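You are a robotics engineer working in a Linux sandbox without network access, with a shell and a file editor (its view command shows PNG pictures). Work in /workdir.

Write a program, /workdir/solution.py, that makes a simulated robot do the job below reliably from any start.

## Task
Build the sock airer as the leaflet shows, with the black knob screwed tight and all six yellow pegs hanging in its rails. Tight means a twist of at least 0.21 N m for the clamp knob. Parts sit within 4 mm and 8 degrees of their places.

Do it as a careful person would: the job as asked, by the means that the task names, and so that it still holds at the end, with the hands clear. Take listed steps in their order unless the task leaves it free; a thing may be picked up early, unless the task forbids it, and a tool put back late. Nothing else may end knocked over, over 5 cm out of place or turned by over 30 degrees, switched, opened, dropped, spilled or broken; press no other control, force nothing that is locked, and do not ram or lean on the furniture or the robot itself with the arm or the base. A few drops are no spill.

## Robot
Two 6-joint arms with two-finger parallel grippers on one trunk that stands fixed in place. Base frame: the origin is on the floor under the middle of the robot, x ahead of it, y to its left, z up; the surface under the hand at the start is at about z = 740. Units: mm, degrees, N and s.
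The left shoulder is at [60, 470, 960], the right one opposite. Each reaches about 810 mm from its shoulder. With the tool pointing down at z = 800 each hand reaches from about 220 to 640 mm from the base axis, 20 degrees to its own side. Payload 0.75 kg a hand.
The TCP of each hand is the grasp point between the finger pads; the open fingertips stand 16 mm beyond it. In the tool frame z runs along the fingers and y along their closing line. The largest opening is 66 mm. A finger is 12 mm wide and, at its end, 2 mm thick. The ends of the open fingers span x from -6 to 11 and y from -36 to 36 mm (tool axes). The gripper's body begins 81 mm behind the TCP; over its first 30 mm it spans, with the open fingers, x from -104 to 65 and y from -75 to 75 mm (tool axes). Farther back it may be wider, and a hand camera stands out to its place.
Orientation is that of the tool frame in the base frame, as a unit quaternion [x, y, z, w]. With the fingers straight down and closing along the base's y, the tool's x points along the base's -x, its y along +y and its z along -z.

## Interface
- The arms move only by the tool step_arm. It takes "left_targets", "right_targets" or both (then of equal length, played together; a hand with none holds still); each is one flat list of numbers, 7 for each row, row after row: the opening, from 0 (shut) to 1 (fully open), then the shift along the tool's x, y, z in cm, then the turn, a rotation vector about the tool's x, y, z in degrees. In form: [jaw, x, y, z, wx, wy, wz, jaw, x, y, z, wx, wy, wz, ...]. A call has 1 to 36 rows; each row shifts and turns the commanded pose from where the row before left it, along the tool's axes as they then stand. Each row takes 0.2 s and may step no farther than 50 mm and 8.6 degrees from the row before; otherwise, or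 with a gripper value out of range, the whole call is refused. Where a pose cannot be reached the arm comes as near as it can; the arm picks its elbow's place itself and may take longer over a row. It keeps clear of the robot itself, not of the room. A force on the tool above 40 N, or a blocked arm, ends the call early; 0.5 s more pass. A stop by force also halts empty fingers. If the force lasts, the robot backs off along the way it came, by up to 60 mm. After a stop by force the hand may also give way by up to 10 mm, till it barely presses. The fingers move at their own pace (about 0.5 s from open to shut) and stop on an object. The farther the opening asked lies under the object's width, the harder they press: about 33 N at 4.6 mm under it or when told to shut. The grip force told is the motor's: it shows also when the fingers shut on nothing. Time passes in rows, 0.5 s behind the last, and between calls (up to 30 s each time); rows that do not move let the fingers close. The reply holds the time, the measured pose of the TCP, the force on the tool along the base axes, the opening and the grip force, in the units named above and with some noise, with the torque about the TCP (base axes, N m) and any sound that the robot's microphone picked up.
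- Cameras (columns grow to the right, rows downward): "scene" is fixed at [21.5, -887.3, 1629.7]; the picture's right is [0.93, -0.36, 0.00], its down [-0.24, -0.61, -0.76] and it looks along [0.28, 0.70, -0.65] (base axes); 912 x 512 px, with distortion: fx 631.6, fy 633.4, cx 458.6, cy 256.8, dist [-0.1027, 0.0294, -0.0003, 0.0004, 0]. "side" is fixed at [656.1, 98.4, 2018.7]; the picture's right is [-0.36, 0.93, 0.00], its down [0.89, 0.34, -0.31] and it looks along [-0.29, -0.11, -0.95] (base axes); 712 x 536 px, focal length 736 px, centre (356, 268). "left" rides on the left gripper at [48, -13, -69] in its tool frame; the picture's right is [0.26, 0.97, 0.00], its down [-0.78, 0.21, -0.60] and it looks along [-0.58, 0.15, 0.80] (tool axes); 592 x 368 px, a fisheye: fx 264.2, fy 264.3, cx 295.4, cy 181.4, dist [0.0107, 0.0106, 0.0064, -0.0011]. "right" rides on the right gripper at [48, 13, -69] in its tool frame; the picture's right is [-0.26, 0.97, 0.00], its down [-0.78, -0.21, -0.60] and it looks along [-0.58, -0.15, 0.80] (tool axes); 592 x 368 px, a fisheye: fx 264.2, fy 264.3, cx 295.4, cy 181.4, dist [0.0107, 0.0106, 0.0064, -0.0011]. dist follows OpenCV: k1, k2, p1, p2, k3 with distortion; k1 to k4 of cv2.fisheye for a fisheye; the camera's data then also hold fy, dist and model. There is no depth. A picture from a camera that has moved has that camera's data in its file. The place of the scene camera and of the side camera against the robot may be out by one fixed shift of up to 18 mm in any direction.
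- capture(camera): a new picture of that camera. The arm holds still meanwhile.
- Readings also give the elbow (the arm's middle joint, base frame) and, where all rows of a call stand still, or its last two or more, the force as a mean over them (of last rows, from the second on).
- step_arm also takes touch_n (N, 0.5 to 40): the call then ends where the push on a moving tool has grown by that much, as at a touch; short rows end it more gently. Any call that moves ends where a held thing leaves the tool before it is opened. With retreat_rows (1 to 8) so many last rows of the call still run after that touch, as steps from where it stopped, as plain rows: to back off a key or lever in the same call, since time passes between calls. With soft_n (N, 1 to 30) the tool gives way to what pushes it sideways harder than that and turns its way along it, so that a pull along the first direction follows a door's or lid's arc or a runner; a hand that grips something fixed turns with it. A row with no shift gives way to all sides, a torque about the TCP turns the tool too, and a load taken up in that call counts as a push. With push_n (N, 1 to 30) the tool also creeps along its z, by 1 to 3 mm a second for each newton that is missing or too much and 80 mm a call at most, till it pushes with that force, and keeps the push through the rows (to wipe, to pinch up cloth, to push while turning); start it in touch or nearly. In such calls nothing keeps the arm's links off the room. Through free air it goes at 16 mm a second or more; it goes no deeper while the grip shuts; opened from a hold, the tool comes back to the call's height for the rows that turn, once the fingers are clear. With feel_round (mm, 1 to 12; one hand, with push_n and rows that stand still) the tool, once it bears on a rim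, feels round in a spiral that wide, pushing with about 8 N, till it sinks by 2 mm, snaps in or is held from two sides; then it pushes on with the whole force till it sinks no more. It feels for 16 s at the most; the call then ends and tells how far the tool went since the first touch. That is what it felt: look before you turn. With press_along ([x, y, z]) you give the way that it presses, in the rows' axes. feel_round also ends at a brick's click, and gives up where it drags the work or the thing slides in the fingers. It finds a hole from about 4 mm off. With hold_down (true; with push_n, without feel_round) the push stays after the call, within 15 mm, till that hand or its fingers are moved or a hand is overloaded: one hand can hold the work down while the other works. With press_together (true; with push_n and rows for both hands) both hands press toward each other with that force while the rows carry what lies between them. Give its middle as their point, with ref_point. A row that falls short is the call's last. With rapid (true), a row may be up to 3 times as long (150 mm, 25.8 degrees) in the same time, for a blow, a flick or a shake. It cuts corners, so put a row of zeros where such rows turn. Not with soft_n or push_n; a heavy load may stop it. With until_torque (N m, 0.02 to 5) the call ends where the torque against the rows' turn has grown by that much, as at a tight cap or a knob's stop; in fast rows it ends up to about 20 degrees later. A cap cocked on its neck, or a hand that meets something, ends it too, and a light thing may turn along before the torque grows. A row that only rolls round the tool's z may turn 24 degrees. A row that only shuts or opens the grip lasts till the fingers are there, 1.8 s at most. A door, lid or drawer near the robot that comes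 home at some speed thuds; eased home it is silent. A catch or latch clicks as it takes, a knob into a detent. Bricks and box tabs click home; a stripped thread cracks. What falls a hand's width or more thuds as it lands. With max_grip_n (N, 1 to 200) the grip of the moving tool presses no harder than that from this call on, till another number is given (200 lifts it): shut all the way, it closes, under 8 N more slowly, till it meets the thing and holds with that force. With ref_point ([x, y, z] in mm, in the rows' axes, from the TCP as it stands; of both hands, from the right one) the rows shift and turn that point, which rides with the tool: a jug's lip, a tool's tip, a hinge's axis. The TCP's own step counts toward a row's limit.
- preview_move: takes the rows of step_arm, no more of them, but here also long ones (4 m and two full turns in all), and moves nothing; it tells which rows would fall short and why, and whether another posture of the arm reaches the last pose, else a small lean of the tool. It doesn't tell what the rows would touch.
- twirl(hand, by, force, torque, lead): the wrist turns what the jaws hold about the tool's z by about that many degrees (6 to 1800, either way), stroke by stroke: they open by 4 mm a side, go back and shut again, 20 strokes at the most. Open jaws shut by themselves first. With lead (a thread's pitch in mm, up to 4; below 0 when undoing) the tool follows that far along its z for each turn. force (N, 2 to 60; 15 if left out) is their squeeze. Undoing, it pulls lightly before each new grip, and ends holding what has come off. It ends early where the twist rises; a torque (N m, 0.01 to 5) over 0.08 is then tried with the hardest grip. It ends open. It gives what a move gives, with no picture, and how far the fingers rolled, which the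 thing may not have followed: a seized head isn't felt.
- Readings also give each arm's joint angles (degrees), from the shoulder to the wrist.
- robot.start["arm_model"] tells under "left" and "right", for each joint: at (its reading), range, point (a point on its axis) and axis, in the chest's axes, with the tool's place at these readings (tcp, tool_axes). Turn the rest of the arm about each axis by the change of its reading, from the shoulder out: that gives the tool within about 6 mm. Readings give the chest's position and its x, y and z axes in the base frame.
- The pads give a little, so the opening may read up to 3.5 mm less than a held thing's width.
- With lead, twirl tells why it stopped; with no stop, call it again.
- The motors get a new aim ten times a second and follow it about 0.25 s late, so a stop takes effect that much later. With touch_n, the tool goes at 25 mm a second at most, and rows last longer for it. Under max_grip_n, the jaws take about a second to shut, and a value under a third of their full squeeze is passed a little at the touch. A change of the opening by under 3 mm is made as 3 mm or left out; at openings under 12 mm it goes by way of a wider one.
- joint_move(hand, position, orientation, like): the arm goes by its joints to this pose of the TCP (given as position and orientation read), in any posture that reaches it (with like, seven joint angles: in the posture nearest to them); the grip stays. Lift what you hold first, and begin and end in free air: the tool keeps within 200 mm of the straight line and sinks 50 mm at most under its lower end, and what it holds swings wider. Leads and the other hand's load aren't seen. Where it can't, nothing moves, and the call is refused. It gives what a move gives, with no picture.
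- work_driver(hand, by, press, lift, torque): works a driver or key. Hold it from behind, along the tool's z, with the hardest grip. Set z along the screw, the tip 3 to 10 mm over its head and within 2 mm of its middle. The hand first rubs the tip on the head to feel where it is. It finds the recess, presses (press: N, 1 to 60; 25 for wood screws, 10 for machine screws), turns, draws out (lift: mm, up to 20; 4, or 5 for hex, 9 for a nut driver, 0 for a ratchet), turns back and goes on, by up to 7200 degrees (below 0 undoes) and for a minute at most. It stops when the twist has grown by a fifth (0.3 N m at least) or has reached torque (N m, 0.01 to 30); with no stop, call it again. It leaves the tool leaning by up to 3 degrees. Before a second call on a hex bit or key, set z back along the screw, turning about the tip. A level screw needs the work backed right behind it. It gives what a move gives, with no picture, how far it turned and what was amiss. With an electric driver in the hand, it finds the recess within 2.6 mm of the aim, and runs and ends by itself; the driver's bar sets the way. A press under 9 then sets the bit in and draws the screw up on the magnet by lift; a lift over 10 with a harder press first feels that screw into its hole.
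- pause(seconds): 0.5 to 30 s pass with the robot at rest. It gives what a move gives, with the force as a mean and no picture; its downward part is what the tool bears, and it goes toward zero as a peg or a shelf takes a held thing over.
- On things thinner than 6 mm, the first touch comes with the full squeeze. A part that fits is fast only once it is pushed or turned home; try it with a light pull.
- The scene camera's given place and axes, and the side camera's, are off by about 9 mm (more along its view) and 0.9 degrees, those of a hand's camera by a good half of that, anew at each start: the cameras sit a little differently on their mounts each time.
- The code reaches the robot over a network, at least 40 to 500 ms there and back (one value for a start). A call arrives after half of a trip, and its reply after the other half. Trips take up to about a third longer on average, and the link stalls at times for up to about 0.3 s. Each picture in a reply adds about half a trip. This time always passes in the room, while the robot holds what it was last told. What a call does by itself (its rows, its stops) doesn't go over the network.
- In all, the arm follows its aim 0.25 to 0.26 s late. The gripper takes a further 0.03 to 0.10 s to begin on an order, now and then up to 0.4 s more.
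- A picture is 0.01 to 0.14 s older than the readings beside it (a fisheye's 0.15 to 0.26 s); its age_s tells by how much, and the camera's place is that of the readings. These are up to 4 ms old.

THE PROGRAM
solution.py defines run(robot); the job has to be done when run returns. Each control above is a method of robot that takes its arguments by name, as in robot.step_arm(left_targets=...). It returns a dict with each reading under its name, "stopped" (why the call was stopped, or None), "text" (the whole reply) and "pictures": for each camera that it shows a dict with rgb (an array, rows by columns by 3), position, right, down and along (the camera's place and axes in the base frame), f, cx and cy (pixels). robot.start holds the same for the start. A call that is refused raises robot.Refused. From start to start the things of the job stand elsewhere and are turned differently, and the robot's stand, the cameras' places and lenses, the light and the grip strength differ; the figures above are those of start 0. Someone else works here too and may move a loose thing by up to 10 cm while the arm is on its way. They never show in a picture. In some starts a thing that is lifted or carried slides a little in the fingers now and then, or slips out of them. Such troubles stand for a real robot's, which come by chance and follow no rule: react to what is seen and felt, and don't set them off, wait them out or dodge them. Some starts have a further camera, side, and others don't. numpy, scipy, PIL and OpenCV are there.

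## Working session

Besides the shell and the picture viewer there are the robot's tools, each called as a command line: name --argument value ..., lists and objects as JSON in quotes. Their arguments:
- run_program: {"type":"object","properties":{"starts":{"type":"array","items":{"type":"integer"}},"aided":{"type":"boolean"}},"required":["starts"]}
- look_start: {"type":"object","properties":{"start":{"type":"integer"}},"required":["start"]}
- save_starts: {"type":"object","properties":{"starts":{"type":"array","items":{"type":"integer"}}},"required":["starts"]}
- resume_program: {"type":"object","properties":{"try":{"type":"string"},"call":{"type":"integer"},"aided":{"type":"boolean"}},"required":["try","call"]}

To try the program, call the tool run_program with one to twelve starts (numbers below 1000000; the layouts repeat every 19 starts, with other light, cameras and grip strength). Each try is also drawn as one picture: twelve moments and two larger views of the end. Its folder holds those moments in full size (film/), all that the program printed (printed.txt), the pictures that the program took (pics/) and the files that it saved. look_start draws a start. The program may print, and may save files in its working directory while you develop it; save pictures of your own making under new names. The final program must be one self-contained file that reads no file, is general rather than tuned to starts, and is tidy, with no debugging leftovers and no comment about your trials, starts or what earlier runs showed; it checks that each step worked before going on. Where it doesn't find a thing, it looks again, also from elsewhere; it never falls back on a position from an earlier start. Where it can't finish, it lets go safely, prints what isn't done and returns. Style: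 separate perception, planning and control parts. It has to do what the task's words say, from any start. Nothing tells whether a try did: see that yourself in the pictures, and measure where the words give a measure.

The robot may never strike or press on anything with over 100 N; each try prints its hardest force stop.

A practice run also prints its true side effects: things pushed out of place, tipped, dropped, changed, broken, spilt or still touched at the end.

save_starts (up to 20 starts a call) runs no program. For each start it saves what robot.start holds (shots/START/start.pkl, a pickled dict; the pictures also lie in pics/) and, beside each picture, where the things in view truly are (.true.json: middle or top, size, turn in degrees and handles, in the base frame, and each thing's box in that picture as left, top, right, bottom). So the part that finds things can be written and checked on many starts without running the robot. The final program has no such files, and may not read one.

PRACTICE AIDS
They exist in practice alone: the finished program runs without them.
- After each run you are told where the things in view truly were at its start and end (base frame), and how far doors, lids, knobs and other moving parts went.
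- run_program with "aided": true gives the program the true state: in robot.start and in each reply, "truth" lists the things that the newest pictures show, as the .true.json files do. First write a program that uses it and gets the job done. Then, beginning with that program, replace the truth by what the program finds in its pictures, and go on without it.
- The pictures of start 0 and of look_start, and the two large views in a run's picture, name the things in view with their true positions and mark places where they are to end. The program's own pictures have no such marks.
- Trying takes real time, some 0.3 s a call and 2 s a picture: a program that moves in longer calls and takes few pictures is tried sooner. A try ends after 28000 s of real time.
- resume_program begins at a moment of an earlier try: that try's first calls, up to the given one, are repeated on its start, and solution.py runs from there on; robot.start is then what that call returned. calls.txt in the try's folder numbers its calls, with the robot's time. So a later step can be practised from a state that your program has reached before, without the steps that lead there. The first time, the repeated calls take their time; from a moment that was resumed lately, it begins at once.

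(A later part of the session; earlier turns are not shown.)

```bash
cd /workdir; cat src/f_grasps.py src/e_world.py
```

```text
# ======================================================================================
# Planning: grasps, moves, and the site to build on
# ======================================================================================

Grasp = collections.namedtuple("Grasp", "pose width opening")
Move = collections.namedtuple("Move", "cost side thing grasp goal")

BACK_OFF, TABLE_RISE = 45.0, 30.0
TABLE_WEIGHT, SEAT_WEIGHT, RELAY_COST, DEAD_END = 0.5, 1.5, 3.0, 60.0

# For each kind: the points where the pads may go, the turns that bring y onto a closing direction, the widths there.
RAIL_GRIPS = ([(x, 0, 9) for x in (28, -28, 40, -40)],
              [*turn("z", [0, 180]), *ON_SIDE @ turn("z", [0, 180])], (25, 25, 18, 18))
GRIPS = {
    "base": ([(0, 0, 36)], SQUARE, 32),
    "post": ([(0, 0, 125), (0, 0, 95), (0, 0, 65)], SQUARE, 18),
    "hub": ([(0, 0, 8)], SQUARE, 54),
    "white rail": RAIL_GRIPS,
    "red rail": RAIL_GRIPS,
    "disc": ([(0, 0, 7.5)], ROUND, 49.5),
    "knob": ([(0, 0, 13)], ROUND, 31),
    "peg": ([(0, 0, 58)], SQUARE, (18, 20)),
}
# How far above its seat a part is brought.
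RISE = {"base": 0, "post": 48, "hub": 64, "white rail": 52, "red rail": 52, "disc": 34, "knob": 22, "peg": 62}
# The tilts of the tool for seating a part; the camera has to see the foot of one that goes into a hole.
SEATING_TILTS = {"post": (-15, 0), "peg": (-30, 7.5)}


@functools.cache
def grasps_of(kind):
    """Tool poses in the thing's frame, their tilts, how much each is disliked, and the widths."""
    points, closings, widths = GRIPS[kind]
    ways, grasps = zip(closings, np.resize(widths, len(closings))), []
    for (rank, point), (closing, width), tilt in itertools.product(enumerate(points), ways, np.arange(-180, 180, 7.5)):
        pose = shift(*point) @ closing @ POINTING_DOWN @ turn("y", tilt) @ shift(*-PAD)
        pose = pose @ shift(z=-2.0 * (kind in ("post", "peg") and abs(tilt) > 30))
        lowest = carry(pose, np.array(finger_section(16, 0, 0, 0)))[:, 2].min()
        dislike = 0.4 * (rank // 2 if "rail" in kind else rank)
        grasps.append((shift(z=max(0, 2.5 - lowest)) @ pose, tilt, dislike, width))
    return [np.array(column) for column in zip(*grasps)]


def make_grasp(kind, index):
    poses, _, _, widths = grasps_of(kind)
    return Grasp(poses[index], widths[index], min(widths.max() + 13, 66))


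def rise_of(thing):
    """How far a thing has to be lifted to come free."""
    return TABLE_RISE if thing.lowest() < TABLE_Z + 3 else RISE[thing.kind]


def strain(model, tools, rise):
    """How awkward it is for an arm to work at tool poses and above them; inf where it cannot."""
    joints = model.joints(np.array([tools, shift(z=rise) @ tools, tools @ shift(z=-BACK_OFF)]))
    margin = joint_margin(joints).min(0)
    excess = [(75 - joints[..., 2].min(0)) / 14, (joints[0, ..., 2] - 115) / 14, (np.abs(joints[0, ..., 3]) - 25) / 25,
              angle_between(tools[..., :3, 2], -Z) / 25]
    camera_on_top = tools[..., 2, 0] > 0.05
    cost = (np.maximum(excess, 0) ** 2).sum(0) + 8 / (np.abs(margin) + 3) + 0.6 * camera_on_top
    return np.where((margin > 1) & (np.abs(joints - joints[0]).max((0, -1)) < 40), cost, np.inf)


def handling_costs(model, thing, obstacles, rise, allowed=True):
    """For each grasp, the cost of taking or leaving the thing where it is; inf where impossible."""
    tools = thing.pose_in_grip() @ grasps_of(thing.kind)[0]
    costs = np.where(allowed, strain(model, tools, rise), np.inf)
    able = np.isfinite(costs)
    if able.any():
        tools = tools[able]
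        stations = [shift(z=rise * k) @ tools for k in (0, 0.3, 0.6, 1)]
        stations += [tools @ shift(z=-BACK_OFF * k) for k in (0.4, 1)]
        grasp = make_grasp(thing.kind, 0)
        room = Body(model, grasp.opening).clearance(obstacles.plus(thing), model.joints(np.array(stations)))
        lowest = room.min(0)
        if thing.lowest() < TABLE_Z + 3:  # The fingers must not meet a neighbour as they close.
            centres, radii = gripper_spheres(model.side, round(grasp.width))
            lowest = np.minimum(lowest, obstacles.clearance(carry(tools, centres[radii < 10]), radii[radii < 10]))
        costs[able] += np.where(lowest > 0, 10 / (np.abs(lowest) + 2) + 8 / (np.abs(room[[3, 5]].min(0)) + 2), np.inf)
    return costs


def taking_costs(models, thing, obstacles):
    """The cost of taking the thing, for each arm and grasp."""
    others, dislike = obstacles.without(thing), grasps_of(thing.kind)[2]
    costs = [handling_costs(models[side], thing, others, rise_of(thing)) for side in SIDES]
    return TABLE_WEIGHT * np.array(costs) + dislike


def fit_for_seating(kind):
    """Which grasps of a part will do for seating it."""
    low, high = SEATING_TILTS.get(kind, (-60, 60))
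    poses, tilts, _, _ = grasps_of(kind)
    return (low <= tilts) & (tilts <= high) & (np.abs(poses[:, 2, 1]) < 0.1)


def seating_costs(models, seats, obstacles):
    """The cost of seating a part, for each seat, arm and grasp."""
    kind = seats[0].kind
    slant = np.maximum(np.abs(grasps_of(kind)[1]) - 22.5, 0) * (kind != "peg")
    costs = [[handling_costs(models[side], Thing(kind, seat.pose()), obstacles, RISE[kind], fit_for_seating(kind))
              for side in SIDES] for seat in seats]
    return SEAT_WEIGHT * np.array(costs) + (slant / 5) ** 2


def cheapest(costs, thing, goals):
    """The move that belongs to the least of costs given for each goal, arm and grasp."""
    goal, side, grasp = np.unravel_index(costs.argmin(), costs.shape)
    return Move(costs.min(), SIDES[side], thing, make_grasp(thing.kind, grasp), goals[goal])


def free_places(thing, obstacles, rests, count):
    """Up to `count` poses of the thing on free parts of the table, and how crowded or unsteady each is."""
    room, rng, draws = FloorRoom(obstacles), np.random.default_rng(0), 25000
    spots = rng.choice(np.append(room.places(20, 1), [room.origin], 0), draws)
    poses = shift(*spots.T) @ turn("z", rng.uniform(0, 360, draws)) @ rng.choice(rests, draws)
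    gaps = room.at(carry(poses, thing.shape.edges[::len(thing.shape.edges) // 30, 0])).min(1)
    free = np.nonzero(gaps > 10)[0][:count]
    is_tall = np.ptp(carry(poses[free], thing.shape.corners)[..., 2], axis=1) > 100
    is_tipped = (poses[free, 2, 2] < 0.9) & (thing.kind != "post")
    return poses[free], 40 / np.minimum(gaps[free], 45) + 12 * is_tall + 3 * is_tipped


def rough_costs(model, places, grasps, *surroundings):
    """Costs of handling a thing on the table by the wrist's room alone, for each set of obstacles, place and grasp."""
    costs = np.full((len(surroundings), len(places), len(grasps)), np.inf, np.float32)
    wrists = carry(places, carry(grasps, Z[None] * -WRIST_TO_TCP)[:, 0]) - SHOULDERS[model.side]
    closing, pointing = (places[:, 2, :3] @ grasps[:, :3, axis].T for axis in (1, 2))
    pairs = np.argwhere((np.abs(closing) < 0.2) & (pointing < -0.35) & (length(wrists) < 610))
    for place, grasp in (chunk.T for chunk in np.array_split(pairs, len(pairs) // 5000 + 1) if len(chunk)):
        tools = places[place] @ grasps[grasp]
        strains = TABLE_WEIGHT * strain(model, tools, TABLE_RISE)
        for row, obstacles in zip(costs, surroundings):
            room = obstacles.clearance(carry(tools, np.outer([-110, -160, -210], Z)), np.full(3, 48.0))
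            row[place, grasp] = np.where(room > 0, strains, np.inf)
    return costs


def best_relay(models, thing, seating, now, later):
    """The best way to put the thing down elsewhere, given the costs of seating it and the obstacles then.

    It may take up to two more such moves before the thing can be seated.
    """
    taking = taking_costs(models, thing, now)
    now, later = now.without(thing), later.without(thing)
    grasps, _, dislike, _ = grasps_of(thing.kind)
    rests = resting_poses(thing.kind)[:3 if thing.kind == "post" or thing.pose[2, 2] < 0.9 else 1]
    if thing.pose[2, 2] < -0.9 and thing.lowest() < TABLE_Z + 3:
        rests.append(shift(*-thing.middle()[:2]) @ thing.pose)
    places, awkwardness = free_places(thing, now.plus(*later.things), rests, 500000 // len(grasps))
    best = Move(np.inf, None, thing, None, None)
    if not len(places) or np.isinf(taking).all():
        return best
    rough = np.stack([rough_costs(models[side], places, grasps, now, later) for side in SIDES], 2)
    onward = seating + dislike
    for _ in range(2):
        from_place = (rough[1] + onward).min((1, 2)) + awkwardness
        onward = np.minimum(seating, (rough[0] + from_place[:, None, None]).min(0) + 2 * RELAY_COST) + dislike
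    onward = np.where(taking < 9, seating + dislike, onward)

    def total(putting, retaking):
        rest = np.minimum((retaking + onward).min((-1, -2)), DEAD_END + np.minimum(putting.min(-1), 9).sum(-1))
        return taking + putting + rest[..., None, None] + RELAY_COST

    outlook = total(*rough).min((1, 2)) + awkwardness
    for tried in range(100):
        if outlook.min() + tried / 8 >= best.cost:
            break
        k = outlook.argmin()
        placed = Thing(thing.kind, places[k])
        exact = [[handling_costs(models[side], placed, obstacles, TABLE_RISE, np.isfinite(costs[k, s]))
                  for s, side in enumerate(SIDES)] for obstacles, costs in zip((now, later), rough)]
        move = cheapest(total(*TABLE_WEIGHT * np.array(exact))[None] + awkwardness[k], thing, places[[k]])
        best = move if move.cost < best.cost else best
        outlook += np.exp(-length(places[:, :2, 3] - places[k, :2, 3]) / 15) / 2
        outlook[k] = np.inf
    return best


def place_for_load(model, load, opening, obstacles):
    """A free place where an arm can put down what it holds, however it holds it; None if there is none."""
    places, awkwardness = free_places(load, obstacles, resting_poses(load.kind)[:3], 5000)
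    costs = rough_costs(model, places, inverse(load.pose)[None], obstacles)[0, :, 0] + awkwardness
    for k in np.argsort(costs)[:min(200, np.isfinite(costs).sum())]:
        tool = places[k] @ inverse(load.pose)
        stations = np.array([tool, shift(z=TABLE_RISE) @ tool, tool @ shift(z=-BACK_OFF)])
        if Body(model, opening).clearance(obstacles, model.joints(stations)).min() > 0:
            return places[k]
    return None


def random_attitudes(rng, count, most_tilt):
    """Attitudes of the tool that point more or less down."""
    azimuths, tilts, rolls = rng.uniform(0, [360, most_tilt, 360], (count, 3)).T
    return turn("z", azimuths) @ turn("y", tilts) @ turn("z", rolls) @ POINTING_DOWN


def useful_pushes(models, thing, others):
    """Pushes that bring a thing to a free place: the cost of taking it there, where the fingertips start, their way."""
    outline, room = carry(thing.pose, thing.shape.edges[::4, 0]) + 5 * Z, FloorRoom(others)
    middle = np.append(thing.middle()[:2], min(thing.middle()[2], thing.lowest() + 9))
    for way, reach in itertools.product(turn("z", np.arange(0, 360, 15))[:, :3, 0], (30, 55, 90)):
        gaps = others.clearance(outline + np.linspace(0, reach, 8)[:, None, None] * way, np.zeros(len(outline)))
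        if gaps.min() > np.clip(gaps[0], -2, 3) - 1 and room.at(outline + reach * way).min() > 5:
            moved = Thing(thing.kind, shift(*reach * way[:2], TABLE_Z - thing.lowest()) @ thing.pose)
            behind = middle - np.outer(np.arange(0, 150, 2), way)
            tip = behind[(thing.distance(behind) > 8).argmax()]
            yield taking_costs(models, moved, others).min(), tip, (reach + 6) * way


def best_shove(models, thing, obstacles):
    """The arm, and the first and last pose of its shut fingers, to push a thing to a freer place; None if none can."""
    others = obstacles.without(thing)
    attitudes = random_attitudes(np.random.default_rng(0), 1500, 75) @ shift(-PAD[0], 0, -16)
    pushes = [push for push in useful_pushes(models, thing, others) if np.isfinite(push[0])]
    pushes.sort(key=lambda push: push[0])
    for (_, tip, push), (side, model) in itertools.product(pushes, models.items()):
        starts = shift(*tip) @ attitudes
        costs = strain(model, starts, 0) + strain(model, shift(*push) @ starts, 0)
        for back, share in ((0, 0), (0, 1), (0, 0.5), (BACK_OFF, 0), (BACK_OFF / 2, 0), (BACK_OFF, 1)):
            able = np.isfinite(costs)
            joints = model.joints(shift(*share * push) @ starts[able] @ shift(z=-back))
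            costs[able] += np.where(Body(model, 0).clearance(others if share else obstacles, joints) > 1, 0, np.inf)
        if np.isfinite(costs).any():
            return side, starts[costs.argmin()], shift(*push) @ starts[costs.argmin()]
    return None


def places_to_look_from(models, point, obstacles):
    """Arms and joint angles that show a point closely from up to three sides."""
    rng, chosen = np.random.default_rng(0), []
    tools = shift(*point) @ random_attitudes(rng, 400, 45) @ shift(25, 0, -rng.uniform(90, 150, 400))
    for side, model in models.items():
        costs = strain(model, tools, 0)
        able = np.nonzero(costs < 12)[0]
        clear = Body(model, 66).clearance(obstacles, model.joints(tools[able])) > 12 if len(able) else []
        chosen += [(costs[k], side, model.joints(tools[k])) for k in able[clear]]
    looks, sights = [], []
    for _, side, joints in sorted(chosen, key=lambda entry: entry[0]):
        sight = models[side].camera(joints)[:3, 3] - point
        if len(looks) < 3 and all(angle_between(sight, other) > 30 for other in sights):
            looks.append((side, joints))
            sights.append(sight)
    return looks


def pair_up(models, things, seatings, obstacles):
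    """Shares the things among the seats. Gives for each pair the cost of the direct move, the thing and the seat."""
    takings = [taking_costs(models, thing, obstacles) for thing in things]
    costs = np.array([[min((taking + seating).min(), DEAD_END + min(taking.min(), 9)) for seating in seatings]
                      for taking in takings])
    return [(costs[row, column], things[row], column) for row, column in zip(*linear_sum_assignment(costs))]


def way_of_base(start, goal):
    """Poses of the base as it slides straight from one pose to another."""
    steps = np.linspace(0, 1, int(gap(start, goal)[0] / 20) + 2)
    yaw = heading((inverse(start) @ goal)[:3, 0])
    return shift(*np.outer(steps, goal[:3, 3] - start[:3, 3]).T) @ start @ turn("z", steps * yaw)


def best_slide(models, base, site, obstacles):
    """The best arm and grasp to slide the base to the site."""
    goals = np.array([goal for goal in site @ symmetries("base") if gap(base.pose, goal)[1] < 80])
    others = obstacles.without(base)

    def cost(model, goal):
        stations = [handling_costs(model, Thing("base", pose), others, 0) for pose in way_of_base(base.pose, goal)]
        return np.mean(stations, 0) + gap(base.pose, goal)[1] / 30

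    return cheapest(np.array([[cost(models[side], goal) for side in SIDES] for goal in goals]), base, goals)


def lies_in_way(thing, places):
    """Whether the base would touch the thing, for each way (... x n x 2) that its middle may take."""
    outline = carry(thing.pose, thing.shape.edges[::3, 0])[:, :2]
    return length(places[..., None, :] - outline).min((-1, -2)) < BASE_RADIUS + 8


def rank_sites(models, base, loose, fixed):
    """Poses for the base, the best first: all seats are easy to reach, and little has to be cleared away."""
    room, start = FloorRoom(fixed), base.pose[:2, 3]
    places = room.places(BASE_RADIUS + 4, 2)
    places = np.concatenate([[start], places[length(places - start) < 260]])
    ways = start + (places - start)[:, None] * np.linspace(0, 1, 12)[:, None]
    is_open = room.at(ways).min(1) >= min(BASE_RADIUS + 4, room.at(start) - 2)
    places, ways = places[is_open], ways[is_open]
    costs = length(places - start) / 60 + 6 / (room.at(places) - BASE_RADIUS + 1).clip(2)
    costs += sum(lies_in_way(thing, ways) * RELAY_COST * (1 + thing.shape.radius / 100) for thing in loose)
    sites = shift(*places.T, TABLE_Z)[:, None] @ turn("z", np.arange(0, 180, 15))
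    costs = costs[:, None]
    for part in AIRER[1:]:
        grasps, tilts, dislike, _ = grasps_of(part.kind)
        is_usual = np.isin(tilts, (0,) if part.kind == "knob" else (0, -15, -30, -45)) & (dislike == 0)
        grasps = grasps[is_usual & fit_for_seating(part.kind)]
        tools = part.pose @ grasps[::1 + 2 * (len(grasps) > 50)]
        middle = np.mean([thing.middle() for thing in loose if thing.kind == part.kind] or [base.middle()], 0)
        handover = RELAY_COST * (6 if part.shape.radius > 60 else 1)
        strains = {side: np.stack([strain(models[side], sites[:, k, None] @ tools, RISE[part.kind]).min(1)
                                   for k in range(12)], 1) for side in SIDES}
        costs = costs + np.min([SEAT_WEIGHT * strains[side] + handover * (length((middle - SHOULDERS[side])[:2]) > 640)
                                for side in SIDES], 0).clip(0, DEAD_END)
    return sites.reshape(-1, 4, 4)[np.argsort(costs.ravel())]


# ======================================================================================
# Perception: what is known of the table, and bringing it up to date
# ======================================================================================

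class Seat:
    """The place of the airer's part number `index`, fixed to the part that takes it."""

    def __init__(self, index, anchor, relative):
        self.index, self.kind, self.anchor, self.relative = index, KIT[index], anchor, relative

    def pose(self, lift=0.0):
        return self.anchor.pose @ self.relative @ shift(z=lift)


class World:
    """What is known of the table: its ground, the things that are not in a hand, and what is built.

    `tower` maps numbers of the airer's parts to things; `site` is where its base is to stand.
    `foreign` is the ground as it was when the whole kit was first found: nothing that it shows is a part.
    """

    def __init__(self, things, ground):
        self.things, self.ground, self.foreign = things, ground, None
        self.tower, self.site, self.is_tight, self.daring = {}, None, False, 0.0

    def obstacles(self):
        return Obstacles(self.things, self.ground, self.daring)

    def foreseen(self, index):
        """The obstacles, apart from loose parts, when that part's turn has come."""
        return self.obstacles().without(*self.loose()).plus(*[self.planned(k) for k in self.open_places() if k < index])

    def overhead(self, index):
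        """The same for fetching that part, with room for the rails to swing as the knob is tightened."""
        yaws = (4, -11) if index > KNOB and not self.is_tight else ()
        return self.foreseen(index).plus(*[Thing(kind, self.planned(KIT.index(kind)).pose @ turn("z", yaw))
                                           for kind in PEG_HOLES for yaw in yaws])

    def loose(self, *kinds):
        return [thing for thing in self.things if thing.kind in (kinds or KIT) and thing not in self.tower.values()]

    def missing(self, kinds):
        return list((collections.Counter(kinds) - collections.Counter(thing.kind for thing in self.things)).elements())

    def open_places(self, *kinds):
        return [index for index, kind in enumerate(KIT) if index not in self.tower and kind in (kinds or KIT)]

    def planned(self, index):
        """A part of the airer where it is going to be."""
        return Thing(KIT[index], (self.tower[0].pose if self.tower else self.site) @ AIRER[index].pose)

    def seats(self, index):
        """The seats of a part, one for each way round that it can go."""
        holder, ways = HOLDERS[index], symmetries(KIT[index])
        anchor = self.tower.get(holder) or self.planned(holder)
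        return [Seat(index, anchor, within_holder(index) @ way) for way in ways[::len(ways) // 8 or 1]]

    def add(self, thing, seat):
        """Counts a thing as built in."""
        thing.pose = seat.anchor.pose @ within_holder(seat.index)
        self.tower[seat.index] = thing


KNOB_HOME = 4.5


def is_home(kind, lift):
    """Whether a part that far above its seat is as deep in as it goes without turning."""
    return lift < {"red rail": 5.5, "knob": 16, "peg": 20}.get(kind, 8)


def find_tower(views, world):
    """Fits the tower anew; if it is not near its old place, its base is looked for everywhere."""
    def fit(reach):
        best = sorted(views, key=lambda view: -tower_in_sight([view], world.tower, []).sum())[:6]
        return see_tower(best, world.tower, world.loose(), WIDE, reach)

    if fit((12, 24)) < 0.5:
        for base in find_things(views, ["base"], []):
            moved = shift(*(base.pose - world.tower[0].pose)[:2, 3])
            for part in world.tower.values():
                part.pose = moved @ part.pose
            fit((3, 90))
    near = [view for view in views if tower_in_sight([view], world.tower, []).sum() > 100]
    fit_tower(near, stack_of(world.tower), world.loose(), NARROW)


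def see_in_seat(views, world, index):
    """The part that the pictures show in or just above a seat, and its lift; (None, inf) if there is none."""
    known = world.tower.get(index)
    seated = known.pose if known else world.seats(index)[0].pose()
    screens, fits = [other for other in world.tower.values() if other is not known], []
    views = best_views(views, Thing(KIT[index], seated), 4, screens)
    for highest, doubt in ((0, 0), (ENTRY[KIT[index]], 0.08)):
        part = Thing(KIT[index], seated)
        lift, support = see_lift(views, part, seated, highest, screens)
        fits.append((support + colour_share(views, part, screens) / 2 - doubt, part, lift))
        TRACE("in seat", index, lift, support, colour_share(views, part, screens))
    merit, part, lift = max(fits, key=lambda fit: fit[0])
    return (part, lift) if merit > 0.62 else (None, np.inf)


def check_seats(views, world):
    """Counts as built what the pictures show at home in its seat. Returns the parts that are stuck above theirs."""
    def check(index):
        part, lift = see_in_seat(views, world, index)
        if part:
            loose[:] = [other for other in loose
                        if other.kind != part.kind or length(other.middle() - part.middle()) > 20]
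        if part and is_home(part.kind, lift):
            world.tower.setdefault(index, Thing(part.kind, part.pose @ shift(z=-lift)))
        else:
            world.tower.pop(index, None)
            stuck.extend([part] if part else [])
        if index == KNOB and lift > KNOB_HOME:
            world.is_tight = False
        return index in world.tower

    loose = [thing for thing in world.things if thing not in world.tower.values() and thing.lowest() < TABLE_Z + 60]
    stuck = []
    for index in range(min(len(stack_of(world.tower)), KNOB), 0, -1):
        if check(index):
            break
    for index in range(KNOB + 1, len(KIT)):
        if HOLDERS[index] in world.tower:
            check(index)
        else:
            world.tower.pop(index, None)
    world.things = [*world.tower.values(), *loose]
    return stuck


def look_for_fallen(views, world):
    """Looks on and against other things for the parts that are missing, or that fit poorly as lying on the table."""
    for thing in [thing for thing in world.loose() if thing.kind != "base" and thing.support < 0.6]:
        world.things.remove(thing)
        other = find_fallen(views, thing.kind, world.things, world.foreign)
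        world.things.append(other if other and other.support > thing.support + 0.07 else thing)
    for kind in world.missing(KIT[1:]):
        world.things += filter(None, [find_fallen(views, kind, world.things, world.foreign)])


def survey(views, world):
    """Brings what is known of the table up to date with pictures of all of it."""
    label_colours(views)
    stuck = []
    if world.tower:
        find_tower(views, world)
        stuck = check_seats(views, world)
        for view in views:
            view.place()
    if len(world.tower) == 1 and not stuck:
        world.tower = {}
    tower = [*world.tower.values(), *stuck]
    world.things = tower + still_there(views, [thing for thing in world.things if thing not in tower], tower)
    world.things += find_things(views, world.missing(KIT + FURNISHINGS), world.things, tower[1:], world.foreign)
    world.things += find_things(views, world.missing(KIT), world.things, world.things, world.foreign)
    settle_all(views, [thing for thing in world.things if thing not in tower], tower)
    if world.foreign:
        look_for_fallen(views, world)
    is_all_known = world.foreign and not world.missing(KIT + FURNISHINGS)
    world.ground = world.foreign if is_all_known else Ground(views, world.things)
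    if not world.foreign and not world.missing(KIT):
        world.foreign = world.ground
    TRACE("stock", sorted(world.tower), world.missing(KIT + FURNISHINGS), [(t.kind, t.middle().round().tolist(), round(heading(t.pose[:3, 0])), round(float(t.pose[2, 2]), 1)) for t in world.loose()])
```

```bash
cd /workdir; cat src/d_finding.py src/d_watching.py
```

```text
# ======================================================================================
# Perception: colours, calibration, and finding the things on the table
# ======================================================================================

COLOURS = ("other", "table", "clear", "plain", "black", "wood", "yellow", "red", "blue")
TABLE_BOUNDS = np.array([[180.0, -600.0], [780.0, 600.0]])
TABLE_DEPTH = 520.0
LEAFLET_WIDTH, LEAFLET_SLOPE = 420.0, 1.8
PLATFORM_FRONT, PLATFORM_TOP = 195.0, 836.0
FURNISHINGS = ["peg block", "post block", "cover"]
SEARCH_ORDER = ("base", "hub", "disc", "red rail", "white rail", "peg block", "post block", "post", "peg", "knob",
                "cover")
LEAST_SUPPORT = {"base": 0.3, "knob": 0.34, "cover": 0.15}


def tints(view):
    """For each pixel: log ratios of red and of blue to green, and the log brightness."""
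    logs = np.log(cv2.GaussianBlur(view.image, (0, 0), 0.9) + 8)
    return logs[..., 0] - logs[..., 1], logs[..., 2] - logs[..., 1], logs[..., 1]


def label_colours(views):
    """Gives each view a picture of colour names, judged against the table's own colour."""
    grid = np.stack(np.meshgrid(np.arange(300, 580, 8.0), np.arange(-400, 400, 8.0), [TABLE_Z]), -1).reshape(-1, 3)
    for model in dict.fromkeys(view.model for view in views):
        own = [(view, view.cells(view.project(grid))) for view in views if view.model is model]
        ground = np.concatenate([np.stack(tints(view), -1)[cells][~view.hidden[cells]] for view, cells in own])
        table = np.percentile(ground, 35, axis=0)
        for width in (0.12, 0.08, 0.06, 0.06):
            table = np.median(ground[(np.abs(ground - table) < [width, 2.5 * width, 9]).all(1)], axis=0)
        for view, _ in own:
            red, blue, light = (part - level for part, level in zip(tints(view), table))
            rules = {"blue": (blue > 0.25) & (blue - red > 0.4),
                     "red": (red > 0.58) & (blue > -0.4),
                     "yellow": (red > 0.07) & (blue < -0.12 - 1.15 * red),
                     "wood": red > 0.21,
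                     "black": (light < -0.45) & (red + 0.4 * blue > 0.075),
                     "plain": red + 0.15 * blue > 0.075,
                     "other": (red < -0.25) | (blue < -0.3),
                     "clear": red < -0.035}
            view.labels = np.select(list(rules.values()), [COLOURS.index(name) for name in rules],
                                    COLOURS.index("table")).astype(np.uint8)


def colour_spots(view, colour, height, least, most):
    """Rays to the middles of whole patches of one colour with a fitting area (mm2)."""
    _, labels = cv2.connectedComponents((view.labels == COLOURS.index(colour)).astype(np.uint8))
    cut = labels[cv2.dilate(view.hidden.astype(np.uint8), np.ones((3, 3), np.uint8)) > 0]
    spots = []
    for label in np.setdiff1d(np.nonzero(np.bincount(labels.ravel()) > 30)[0], np.append(cut, 0)):
        rays = view.rays(np.argwhere(labels == label)[:, ::-1])
        dips = np.maximum(-(rays @ view.camera[2, :3]), 0.2)
        area = len(rays) * ((view.camera[2, 3] - TABLE_Z - height) / dips.mean() / view.focal[0]) ** 2
        if dips.mean() > 0.5 and least < area < most:
            spots.append(unit((rays / dips[:, None] ** 4).sum(0)))
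    return spots


def calibrate_roughly(views):
    """First fit of the arms' errors: red, blue and yellow spots must agree between the views."""
    marks = (("red", 12, 2500, 9000), ("blue", 7, 900, 4500), ("yellow", 38, 200, 1400))
    spots = [(i, k, ray, TABLE_Z + mark[1]) for i, view in enumerate(views) for k, mark in enumerate(marks)
             for ray in colour_spots(view, *mark)]
    index, kind, rays, heights = (np.array(column) for column in zip(*spots))
    a, b = np.nonzero(np.triu((kind[:, None] == kind) & (index[:, None] != index)))
    models = list(dict.fromkeys(view.model for view in views))

    def differences(x):
        for model, part in zip(models, x.reshape(len(models), 9)):
            model.errors[:9] = part * ARM_SPREADS[:9]
        cameras = np.array([view.model.camera(view.joints) for view in views])[index]
        ways = (cameras[:, :3, :3] @ rays[:, :, None])[..., 0]
        places = cameras[:, :2, 3] + ways[:, :2] * ((heights - cameras[:, 2, 3]) / ways[:, 2])[:, None]
        return places[a] - places[b]

    x = np.zeros(9 * len(models))
    for spread in np.geomspace(50, 4, 16):
        misfit = differences(x)
        slopes = np.stack([(differences(x + nudge) - misfit) / 0.01 for nudge in 0.01 * np.eye(len(x))], -1)
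        trust = np.where(kind[a] == 2, 0.5 * (spread < 20), 1.0)
        weights = trust * np.exp(-(misfit ** 2).sum(1) / (2 * spread ** 2)) / max(spread / 2, 4) ** 2
        x -= np.linalg.solve(np.einsum("n,nij,nik->jk", weights, slopes, slopes) + np.eye(len(x)),
                             np.einsum("n,nij,ni->j", weights, slopes, misfit) + x)
    differences(x)
    for view in views:
        view.place()


def sight_around(view, things):
    """For each pixel its colour name, and how far it lets one see: not at all where it shows one of the things."""
    covered = view.covered_by(hull for thing in things for hull in thing.hulls())
    return view.labels, np.where(view.hidden | covered, 0, np.inf)


def sight_up_to(view, things):
    """The same, but the sight reaches up to the things, whose own colours count as the table's unless they are dark."""
    labels, ranges, light = view.labels.copy(), np.where(view.hidden, 0, np.inf), tints(view)[2]
    for thing in things:
        covered = view.covered_by(thing.hulls()) & ~view.hidden
        points = carry(view.camera, view.rays(np.argwhere(covered)[:, ::-1]))
        ranges[covered] = np.minimum(ranges[covered], meeting(view.camera[:3, 3], points, thing, 1))
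        own = covered & np.isin(view.labels, [COLOURS.index(name) for name in (thing.shape.looks()[0], "plain")])
        if own.any():
            is_dark = light[own] < np.percentile(light[own], 70) - 0.5
            labels[own] = np.where(is_dark, COLOURS.index("black"), COLOURS.index("table"))
    return labels, ranges


class Votes:
    """For each cell of the space over the table, the share of views that see each colour there, known things apart."""

    def __init__(self, views, step, height, known=(), sight=sight_around):
        self.step = step
        self.origin = np.append(TABLE_BOUNDS[0], TABLE_Z + step / 2)
        axes = [np.arange(low, high, step) for low, high in zip(self.origin, [*TABLE_BOUNDS[1], TABLE_Z + height])]
        self.points = np.stack(np.meshgrid(*map(np.float32, axes), indexing="ij"), -1)
        points = self.points.reshape(-1, 3)
        votes = np.zeros((len(COLOURS), len(points)), np.float32)
        for view in views:
            labels, ranges = sight(view, known)
            for some in np.array_split(np.arange(len(points)), 40):
                local = carry(inverse(view.camera).astype(np.float32), points[some])
                cells, distances = view.cells(view.pixels(local)), length(local)
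                votes[labels[cells], some] += (distances < ranges[cells]) * (350 / np.maximum(distances, 300)) ** 3
        votes /= votes.sum(0) + 0.2
        self.shares = votes.reshape(len(COLOURS), *self.points.shape[:3])

    def share(self, *colours):
        return sum(self.shares[COLOURS.index(colour)] for colour in colours)

    def signs_of(self, shape):
        """For each cell, how much speaks for its lying inside such a thing, and how much for its lying just outside."""
        own, bare = self.share(*shape.looks()), self.share("table", "clear")
        if shape.colour == "clear":
            return own, -own
        empty = np.minimum(2.5 * bare, 1)
        against = bare if shape.colour == "metal" else empty  # Metal mirrors the table in some views.
        return own - against, (empty - own) / 2

    def best_poses(self, kind, taken, count, foreign):
        """Resting poses whose inside shows the thing's colour and whose surroundings do not."""
        shape = SHAPES[kind]
        inside, outside = self.signs_of(shape)
        seeds = np.argwhere(ndimage.uniform_filter(inside[:, :, [2, -1] if kind == "post" else [2]].max(2), 3) > 0.15)
        seeds = seeds[(seeds % (2 if shape.radius > 60 else 1) == 0).all(1)]
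        for thing in taken:
            seeds = seeds[thing.distance(self.points[(*seeds.T, 2)]) > 3]
        if foreign:
            points = self.points[(*seeds.T, 2)]
            seeds = seeds[foreign.is_open[foreign.cells(points)] & (foreign.distance(points) > 3)]
        pad = int(shape.radius / self.step) + 6
        inside, outside = (np.pad(volume, ((pad, pad), (pad, pad), (0, 0))) for volume in (inside, outside))
        strides = np.array(inside.strides) // inside.itemsize
        rng = np.random.default_rng(0)
        body, halo = (rng.permutation(shape.cloud(max(3.5, shape.radius / 40), *bounds))
                      for bounds in ((-99, -2), (7, 13)))
        found = []
        for way, rest in enumerate(resting_poses(kind)):
            sweep = 360 / len(symmetries(kind)) if way == 0 else 360
            poses = turn("z", np.arange(0, sweep, np.clip(250 / shape.radius, 2, 15))) @ rest
            scores = np.zeros((len(poses), len(seeds)))
            for volume, cloud in ((inside, body), (outside, halo)):
                heights = carry(rest, cloud)[:, 2] - TABLE_Z
                cloud = cloud[(heights > 1) & (heights < self.step * volume.shape[2] - 1)][:90]
                patterns = np.round((carry(poses, cloud) - self.origin * Z) / self.step).astype(int)
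                for score, cells in zip(scores, patterns):
                    score += volume.ravel()[((seeds + pad) @ strides[:2])[:, None] + cells @ strides].mean(1)
            best = scores.argmax(0)
            found += [(score - 0.05 * (way > 0), way, seed, poses[k])
                      for score, seed, k in zip(scores.max(0), seeds, best)]
        chosen = []
        for score, way, seed, pose in sorted(found, key=lambda entry: -entry[0]):
            if len(chosen) == count or score < 0.25:
                break
            if all(way != other or length(seed - place) * self.step > 22 for _, other, place, _ in chosen):
                chosen.append((score, way, seed, shift(*self.points[seed[0], seed[1], 0, :2]) @ pose))
        return [(score, pose) for score, _, _, pose in chosen]

    def poses_askew(self, kind, known, foreign, count):
        """The same for a thing that lies on or against others: the best of many random poses are shaken into place."""
        def at(volume, points):
            return ndimage.map_coordinates(volume, ((points - self.origin) / self.step).T, order=1, mode="nearest")

        def score(poses):
            points = carry(poses, body)
            floating, sunk = at(gaps, points).min(0) - 7, TABLE_Z + 2 - points[..., 2].min(1)
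            signs = (at(inside, points) + at(outside, carry(poses, halo))).mean(0)
            return signs - np.maximum(np.maximum(floating, sunk), 0) / 20

        shape, rng = SHAPES[kind], np.random.default_rng(0)
        inside, outside = self.signs_of(shape)
        heights, is_open = self.points[..., 2] - TABLE_Z, foreign.is_open[foreign.cells(self.points)].T
        gaps = functools.reduce(np.minimum, (thing.distance(self.points) for thing in known), heights)
        inside = np.where(gaps < -1, -1, np.where(is_open, inside, np.minimum(inside, -0.3)))
        seeds = self.points[(ndimage.uniform_filter(inside, 2) > 0.3) & (gaps > 3)]
        if not len(seeds):
            return []
        body, halo = (rng.permutation(shape.cloud(2.5, *bounds))[:70] - shape.middle
                      for bounds in ((-99, -2.5), (5, 9)))
        poses = pose_of(Rotation.random(40000, rng).as_matrix(), rng.choice(seeds, 40000))
        poses = poses @ shift(*-rng.choice(body, 40000).T)
        poses = poses[np.argsort(-score(poses))]
        poses = poses[np.sort(np.unique(poses[:, :3, 3] // 6, axis=0, return_index=True)[1])[:400]]
        scores, scales = score(poses), np.repeat([0.6, 35 / shape.radius], 3)
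        for spread in np.geomspace(6, 0.7, 150):
            shaken = poses @ from_twist(rng.normal(size=(len(poses), 6)) * spread * scales)
            fresh = score(shaken)
            poses, scores = np.where((fresh > scores)[:, None, None], shaken, poses), np.maximum(fresh, scores)
        chosen = []
        while len(chosen) < count and scores.max() > 0.2:
            k = scores.argmax()
            chosen.append((scores[k], poses[k] @ shift(*-shape.middle)))
            distances, angles = gap(poses[k], poses)
            scores[(distances < 12) & ((angles < 20) | (kind == "knob"))] = -1
        return chosen


def best_views(views, thing, count, screens=()):
    """The views that show most of the thing."""
    seen = [EdgeSamples.of(view, thing, screens).worth.sum() for view in views]
    return [views[k] for k in np.argsort(seen)[::-1][:count]]


def see_notch(views, rail, others):
    """Turns a rail over if its notch fits the pictures better that way."""
    def support(pose):
        detail = Thing(rail.kind, pose).around(rail.middle(), 22)
        slack = freedom(detail, shift(*rail.middle()), [0.7, 0.7, 0.2, 0, 0, 0.3])
        return adjust(views, {detail: slack}, (2, 1.5, 1), screens=others, view_spreads=STILL)[detail]

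    views = best_views(views, rail.around(rail.middle(), 22), 4, others)
    if support(rail.turned_over()) > support(rail.pose) + 0.03:
        rail.pose = rail.turned_over()


def see_hole(views, knob, others):
    """Turns the knob over if the pictures show the dark spot of its hole on its top, or none on its foot."""
    spots, evidence = np.append([[0, 0, 0]], 8.5 * ROUND[::3, :3, 0], 0), 0
    for pose, sign in ((knob.pose, -1), (knob.turned_over(), 1)):
        points, darkness = carry(pose, spots), []
        for view in views:
            eye, cells = view.camera[:3, 3], view.cells(view.project(points))
            is_hidden = view.hidden[cells].any() or any(blocked(eye, points, other, 1).any()
                                                        for other in others if other is not knob)
            if unit(points[0] - eye) @ pose[:3, 2] > 0.5 and length(points[0] - eye) < 450 and not is_hidden:
                middle, *around = view.image[cells].mean(1) + 5
                darkness.append(np.log(np.percentile(around, 25) / middle))
        TRACE("hole", sign, np.array(darkness))
        evidence += sign * (np.median(darkness) - 0.16) if darkness else 0
    if evidence > 0:
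        knob.pose = knob.turned_over()


def see_way_up(views, thing, others):
    if "rail" in thing.kind:
        see_notch(views, thing, others)
    if thing.kind == "knob":
        see_hole(views, thing, others)


def fit_resting(views, thing, others):
    """Fits a thing that lies on the table, tries its other ways to stand, and returns the support."""
    tries = []
    schedule = (7, 5, 4, 3, 2, 1.5, 1) if thing.kind in ("base", "cover") else (3, 2, 1.5, 1)
< truncated lines 268-318 >
...0]), 2), round(float(r[1].support), 2)) for r in rated])
        for _, thing in sorted(rated, key=lambda entry: -entry[0]):
            rivals = [other for other in known + found if (kind, other.kind) != ("post", "post block")]
            is_borne_out = thing.support > LEAST_SUPPORT.get(kind, 0.38)
            if wanted and is_borne_out and not any(overlaps(thing, other) for other in rivals):
                found.append(thing)
                wanted -= 1
    return found


def fit_askew(views, thing, others):
    """Fits a thing that may lie in any attitude, and settles which way up it is."""
    def slack(fitted):
        return freedom(fitted, shift(*fitted.middle()), [3, 3, 3, 10, 10, 10])

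    thing.is_askew, views, to_middle = True, best_views(views, thing, 6, others), shift(*thing.shape.middle)
    if thing.kind == "knob":
        attitudes = shift(*thing.middle()) @ np.array([np.eye(4), *turn("z", np.arange(0, 180, 30)) @ ON_SIDE])
    elif thing.kind == "post":
        ways = np.array([end @ turn("z", roll) for end in (np.eye(4), UPSIDE_DOWN) for roll in (0, 30, 60)])
        attitudes = thing.pose @ to_middle @ ways
    else:
        attitudes = thing.pose @ to_middle @ turn("x" if "rail" in thing.kind else "z", [0, 30, 60, 90])
    thing.support = best_fit(views, thing, attitudes @ inverse(to_middle), slack, others, NARROW)
    if thing.kind in ("hub", "disc", "knob") and thing.pose[2, 2] < 0:
        thing.pose = thing.turned_over()
    see_way_up(views, thing, others)
    return thing


def find_fallen(views, kind, known, foreign):
    """The best fit for a part that has come to lie on or against other things; None if there is none."""
    candidates = Votes(views, 4.0, 160, known, sight_up_to).poses_askew(kind, known, foreign, 10)
    rated = [(score, fit_askew(views, Thing(kind, pose), known)) for score, pose in candidates]
    TRACE("fallen", kind, [(t.middle().round().tolist(), round(float(s), 2), round(float(t.support), 2)) for s, t in rated])
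    rated = [(score + 1.5 * thing.support, thing) for score, thing in rated if thing.support > 0.45]
    return max(rated, key=lambda entry: entry[0], default=(0, None))[1]


def calibrate(views):
    """Finds both arms' errors from the survey's pictures."""
    adjust(views, {}, (7, 6, 5, 4, 3, 2, 1, 1), calibrate=True)
    label_colours(views)
    calibrate_roughly(views)
    marks = find_things(views, ["base", "hub", "disc", "red rail", "white rail", "peg block", "post block"], [])
    adjust(views, {thing: lying_freedom(thing, 20, 5) for thing in marks}, (4, 3, 2.5, 2, 1.5, 1, 1), calibrate=True)


class Ground:
    """The table's outline and the heights of whatever stands on it apart from the known things."""

    def __init__(self, views, known):
        votes = Votes(views, 6.0, 280, known)
        self.step, self.origin = votes.step, votes.origin[:2]
        bare = votes.share("table", "clear")
        top = cv2.morphologyEx((bare[:, :, 0] > 0.6).astype(np.uint8), cv2.MORPH_OPEN, np.ones((5, 5), np.uint8))
        self.table = cv2.fillConvexPoly(np.zeros_like(top), cv2.convexHull(cv2.findNonZero(top)), 1) > 0
        filled = bare < 0.12
        is_seen, inner = votes.share(*COLOURS) > 0.6, ndimage.binary_erosion(self.table, iterations=2)
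        self.is_open = inner[..., None] & ~ndimage.binary_dilation(filled & is_seen)
        foot = (filled & is_seen)[:, :, 1] & ndimage.binary_erosion(self.table, iterations=3, border_value=1)
        foot = ndimage.binary_dilation(ndimage.binary_opening(foot, np.ones((2, 2))))
        filled = ndimage.binary_dilation(filled, np.ones((3, 3, 1)))
        self.heights = foot * np.cumprod(filled[:, :, 1:], axis=2).sum(2) * self.step + foot * self.step
        self.wall = self.origin[0] + self.step * np.nonzero(self.table.any(1))[0][0] + TABLE_DEPTH
        self.fill_in()

    def fill_in(self):
        """Thin things are thicker than they seem, and what is as wide as a leaflet slopes back like one."""
        labels, count = ndimage.label(self.heights)
        for label in range(1, count + 1):
            patch = labels == label
            if patch.sum() * self.step ** 2 < 900:
                self.heights[ndimage.binary_dilation(patch)] = self.heights[patch].max()
            if patch.any(0).sum() * self.step > LEAFLET_WIDTH / 2:
                depth = np.cumsum(np.cumsum(patch, axis=0) > 0, axis=0) * self.step
                self.heights = np.where(depth > 0, np.minimum(depth * LEAFLET_SLOPE, 280), self.heights)
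        solid = self.heights[..., None] > np.arange(60) * self.step
        self.free = (ndimage.distance_transform_edt(~solid, self.step) - self.step / 2).astype(np.float32)

    def strangers(self):
        """The middles of the small things that were not recognised."""
        labels, count = ndimage.label(self.heights)
        patches = [np.argwhere(labels == label) for label in range(1, count + 1)]
        return [np.append(self.origin + self.step * cells.mean(0), TABLE_Z + 20)
                for cells in patches if len(cells) * self.step ** 2 < 9000]

    def cells(self, points):
        cells = (points - [*(self.origin - self.step / 2), TABLE_Z]) / self.step
        return tuple(np.clip(cells, 0, np.array(self.free.shape) - 1).astype(int).T)

    def distance(self, points):
        """Distance of points from the table, the robot's platform, the wall and the unknown things."""
        x, _, z = points.T
        platform = np.hypot(np.maximum(x - PLATFORM_FRONT, 0), np.maximum(z - PLATFORM_TOP, 0))
        on_table = np.minimum(self.free[self.cells(points)], z - TABLE_Z + 1)
        return np.minimum(on_table, np.minimum(platform, self.wall - x))


# ======================================================================================
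# Perception: taking stock of the table, and close looks at single things
# ======================================================================================

WIDE, NARROW, EXACT = (7, 5, 4, 3, 2, 1.5, 1, 1), (4, 3, 2, 1.5, 1, 1), (2, 1.5, 1)
CLOSE_SPREADS = np.array([1.5, 1.5, 1.2, 0.25, 0.25, 0.25])
SURE, DOUBTFUL = 0.55, 0.33


def still_there(views, things, tower):
    """Those of the things that the pictures show where they were. A rail looks much the same when pushed along."""
    slacks = {thing: freedom(thing, shift(*thing.middle()), [3, 3, 0, 0, 0, 4]) for thing in things}
    supports = adjust(views, slacks, NARROW, screens=tower) if things else {}
    TRACE("still there", [(thing.kind, round(found, 2)) for thing, found in supports.items()])
    least = {"cover": 0.12, "white rail": 0.7, "red rail": 0.7}
    return [thing for thing in things if supports[thing] > least.get(thing.kind, 0.45)]


def settle_all(views, things, tower):
    """Fits the things on the table and the arms' errors together, twice trying the things' other ways to lie."""
    lying = [thing for thing in things if not thing.is_askew]
    for _ in range(2):
        slacks = {thing: lying_freedom(thing, 5, 5) for thing in lying}
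        adjust(views, slacks, (2.5, 1.5, 1, 1), screens=tower, calibrate=True)
        for thing in lying:
            if thing.kind in KIT:
                others = [other for other in things + tower if other is not thing]
                thing.support = fit_resting(best_views(views, thing, 6), thing, others)


def best_fit(views, thing, guesses, slack, screens=(), schedule=NARROW):
    """Fits a thing from each of some first guesses. Keeps the best pose and returns its support."""
    fits = []
    for rank, pose in enumerate(guesses):
        thing.pose = pose
        support = adjust(views, {thing: slack(thing)}, schedule, screens=screens, view_spreads=STILL)[thing]
        fits.append((support - 0.02 * (rank > 0), thing.pose))
    support, thing.pose = max(fits, key=lambda fit: fit[0])
    return support


def see_loose(view, thing, screens):
    """Fits a loose thing in a close picture and returns the support."""
    def slack(fitted):
        spreads = [4, 4, 1.5, 3, 3, 8] if thing.is_askew else [4, 4, 0.5, 0.2, 0.2, 8]
        return freedom(fitted, shift(*fitted.middle()), spreads)

    first = Thing(thing.kind, thing.pose)
    others = [other for other in screens if other is not thing]
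    support = best_fit([view], thing, [first.pose], slack, others, WIDE)
    if support < SURE:
        moves = likely_moves([view], [first], others, shift(*first.middle()), [14, 14, 0, 0, 0, 15])
        is_standing_peg = thing.kind == "peg" and abs(first.pose[2, 2]) > 0.9
        guesses = moves[:2, None] @ first.pose @ turn("z", [-30, 0, 30]) if is_standing_peg else moves @ first.pose
        support = best_fit([view], thing, [thing.pose, *guesses.reshape(-1, 4, 4)], slack, others)
    if "rail" in thing.kind and abs(thing.pose[2, 0]) < 0.1:
        moves = likely_moves([view], [thing], others, thing.pose, [110, 0, 0, 0, 0, 0])
        support = best_fit([view], thing, [thing.pose, *(moves @ thing.pose)], slack, others)
        see_notch([view], thing, others)
    if thing.kind in ("disc", "knob"):
        thing.pose = thing.pose @ turn("z", heading((inverse(thing.pose) @ first.pose)[:3, 0]))
    return support


def see_held(view, load, slide=0):
    """Fits a thing whose pose is given in the tool frame, hides it in the picture and returns the support.

    It may have slid by up to `slide` toward its foot.
    """
    def slack(fitted):
        return freedom(fitted, pad, [1.5, 0.5, 1.5, 0.7, 3, 1])

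    pad, first = view.tool @ shift(*PAD), Thing(load.kind, view.tool @ load.pose)
    held = copy.copy(first)
    support = best_fit([view], held, first.pose @ shift(z=-np.arange(0, slide + 1, 7.0)), slack)
    if support < SURE:
        slips = likely_moves([view], [first], [], pad, [8, 0, 10, 0, 28, 0])
        support = best_fit([view], held, [held.pose, *(slips @ first.pose)], slack)
    TRACE("load", load.kind, support, to_twist(inverse(shift(*PAD)) @ inverse(view.tool) @ held.pose @ inverse(load.pose) @ shift(*PAD)))
    load.pose = inverse(view.tool) @ held.pose
    view.hidden |= view.covered_by(held.hulls())
    return support


def shown(view, things, screens):
    """How much of each thing's outline lies open to a view."""
    return np.array([EdgeSamples.of(view, thing, [*things, *screens]).worth.sum() for thing in things])


def fit_tower(views, parts, screens, schedule):
    """Fits the cameras and the parts built so far, and returns each one's support.

    The whole may shift and turn on the table, the post rocks in its socket, and each part may turn about it.
    The round base alone shows too little of how it is turned.
    """
    base = parts[0]
    socket = base.pose @ shift(z=(POST_SEAT + SOCKET_TOP) / 2)
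    turning = 1.0 if len(parts) > 1 else 0.05
    own = {part: freedom(part, part.pose, [0, 0, 0, 0, 0, turning]) for part in parts}
    joined = {part: freedom(part, socket, [1, 1, 0, *[0.7 * (part is not base)] * 2, 2 * turning]) for part in parts}
    return np.array(list(adjust(views, own, schedule, joined, screens, CLOSE_SPREADS).values()))


def stack_of(tower):
    return [tower[index] for index in range(KNOB + 1) if index in tower]


def tower_in_sight(views, tower, screens):
    """For each part of the stack, how much the views can tell of the tower by it."""
    parts = stack_of(tower)
    return sum(shown(view, parts, screens) for view in views) * [4 if "rail" in part.kind else 1 for part in parts]


def see_tower(views, tower, screens, schedule, reach=(12, 24)):
    """Fits the tower and returns the support. If that is poor, it searches so many mm and degrees around."""
    def place(poses):
        for part, pose in zip(parts, poses):
            part.pose = pose

    def fit(poses, widths):
        place(poses)
        support = np.average(fit_tower(views, parts, screens, widths), weights=weights)
        return support, [part.pose for part in parts], [(view.camera, view.tool) for view in views]

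    parts, weights = stack_of(tower), tower_in_sight(views, tower, screens) + 1e-3
    axis = shift(*parts[0].pose[:2, 3], TABLE_Z)
    plans = np.array([part.pose for part in AIRER[:len(parts)]])
    yaws = np.array([heading((part.pose @ inverse(plan))[:3, 0]) for part, plan in zip(parts, plans)])
    shared = yaws[min(len(parts) - 1, KIT.index("white rail"))]
    play = [6] + [1.5] * (len(parts) - 1)
    first = axis @ turn("z", shared + np.clip((yaws - shared + 180) % 360 - 180, np.negative(play), play)) @ plans
    best = fit(first, schedule)
    if best[0] < SURE:
        place(first)
        for view in views:
            view.place()
        moves = likely_moves(views, parts[:5], screens, axis, [reach[0], reach[0], 0, 0, 0, reach[1]])
        other = max((fit(move @ first, NARROW) for move in moves), key=lambda entry: entry[0])
        best = other if other[0] > max(best[0] + 0.06, SURE - 0.1) else best
    support, poses, cameras = best
    place(poses if support > DOUBTFUL else first)
    for view, placing in zip(views, cameras):
        view.camera, view.tool = placing
    for index in tower:
        if KIT[index] == "peg":
            tower[index].pose = tower[HOLDERS[index]].pose @ within_holder(index)
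    return support


def see_detail(view, thing, point, radius, screens):
    """Fits only the edges of a thing near a point. Returns the thing's pose by those, and their support."""
    def slack(fitted):
        return freedom(fitted, pose_of(fitted.pose[:3, :3], point), [1, 1, 0.2, 0.1, 0.1, 1])

    detail = thing.around(point, radius)
    support = best_fit([view], detail, [detail.pose], slack, [other for other in screens if other is not thing])
    return detail.pose, support


def see_lift(views, part, seated, highest, screens):
    """How far above the pose `seated` the pictures show a part, and the support for that."""
    def slack(fitted):
        return freedom(fitted, fitted.pose, spreads)

    is_knob = part.kind == "knob"
    spreads, schedule = ([0.4, 0.4, 1.5, 0.7, 0.7, 2], EXACT) if is_knob else ([1, 1, 1.5, 1.5, 1.5, 3], NARROW)
    guesses = list(seated @ shift(z=np.arange(0, highest + 5, 4.0)))
    if part.kind == "red rail" and highest:
        guesses += list(seated @ shift(z=9) @ turn("z", [-6, -3, 3, 6]))
    support = best_fit(views, part, guesses, slack, screens, schedule)
    return (inverse(seated) @ part.pose)[2, 3], support


def colour_share(views, thing, screens):
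    """How much of the thing's open surface the pictures show in its colour."""
    points = carry(thing.pose, thing.shape.cloud(3.0, -99, -2))
    own = [COLOURS.index(name) for name in thing.shape.looks() + ("wood",) * (thing.kind == "peg")]
    hits = [np.zeros(3)]
    for view in views:
        cells = view.cells(view.project(points))
        hidden = [blocked(view.camera[:3, 3], points, other, 0.5) for other in screens if other is not thing]
        hits.append(np.isin(view.labels[cells], own)[~np.any([view.hidden[cells], *hidden], 0)])
    return np.concatenate(hits).mean()
```

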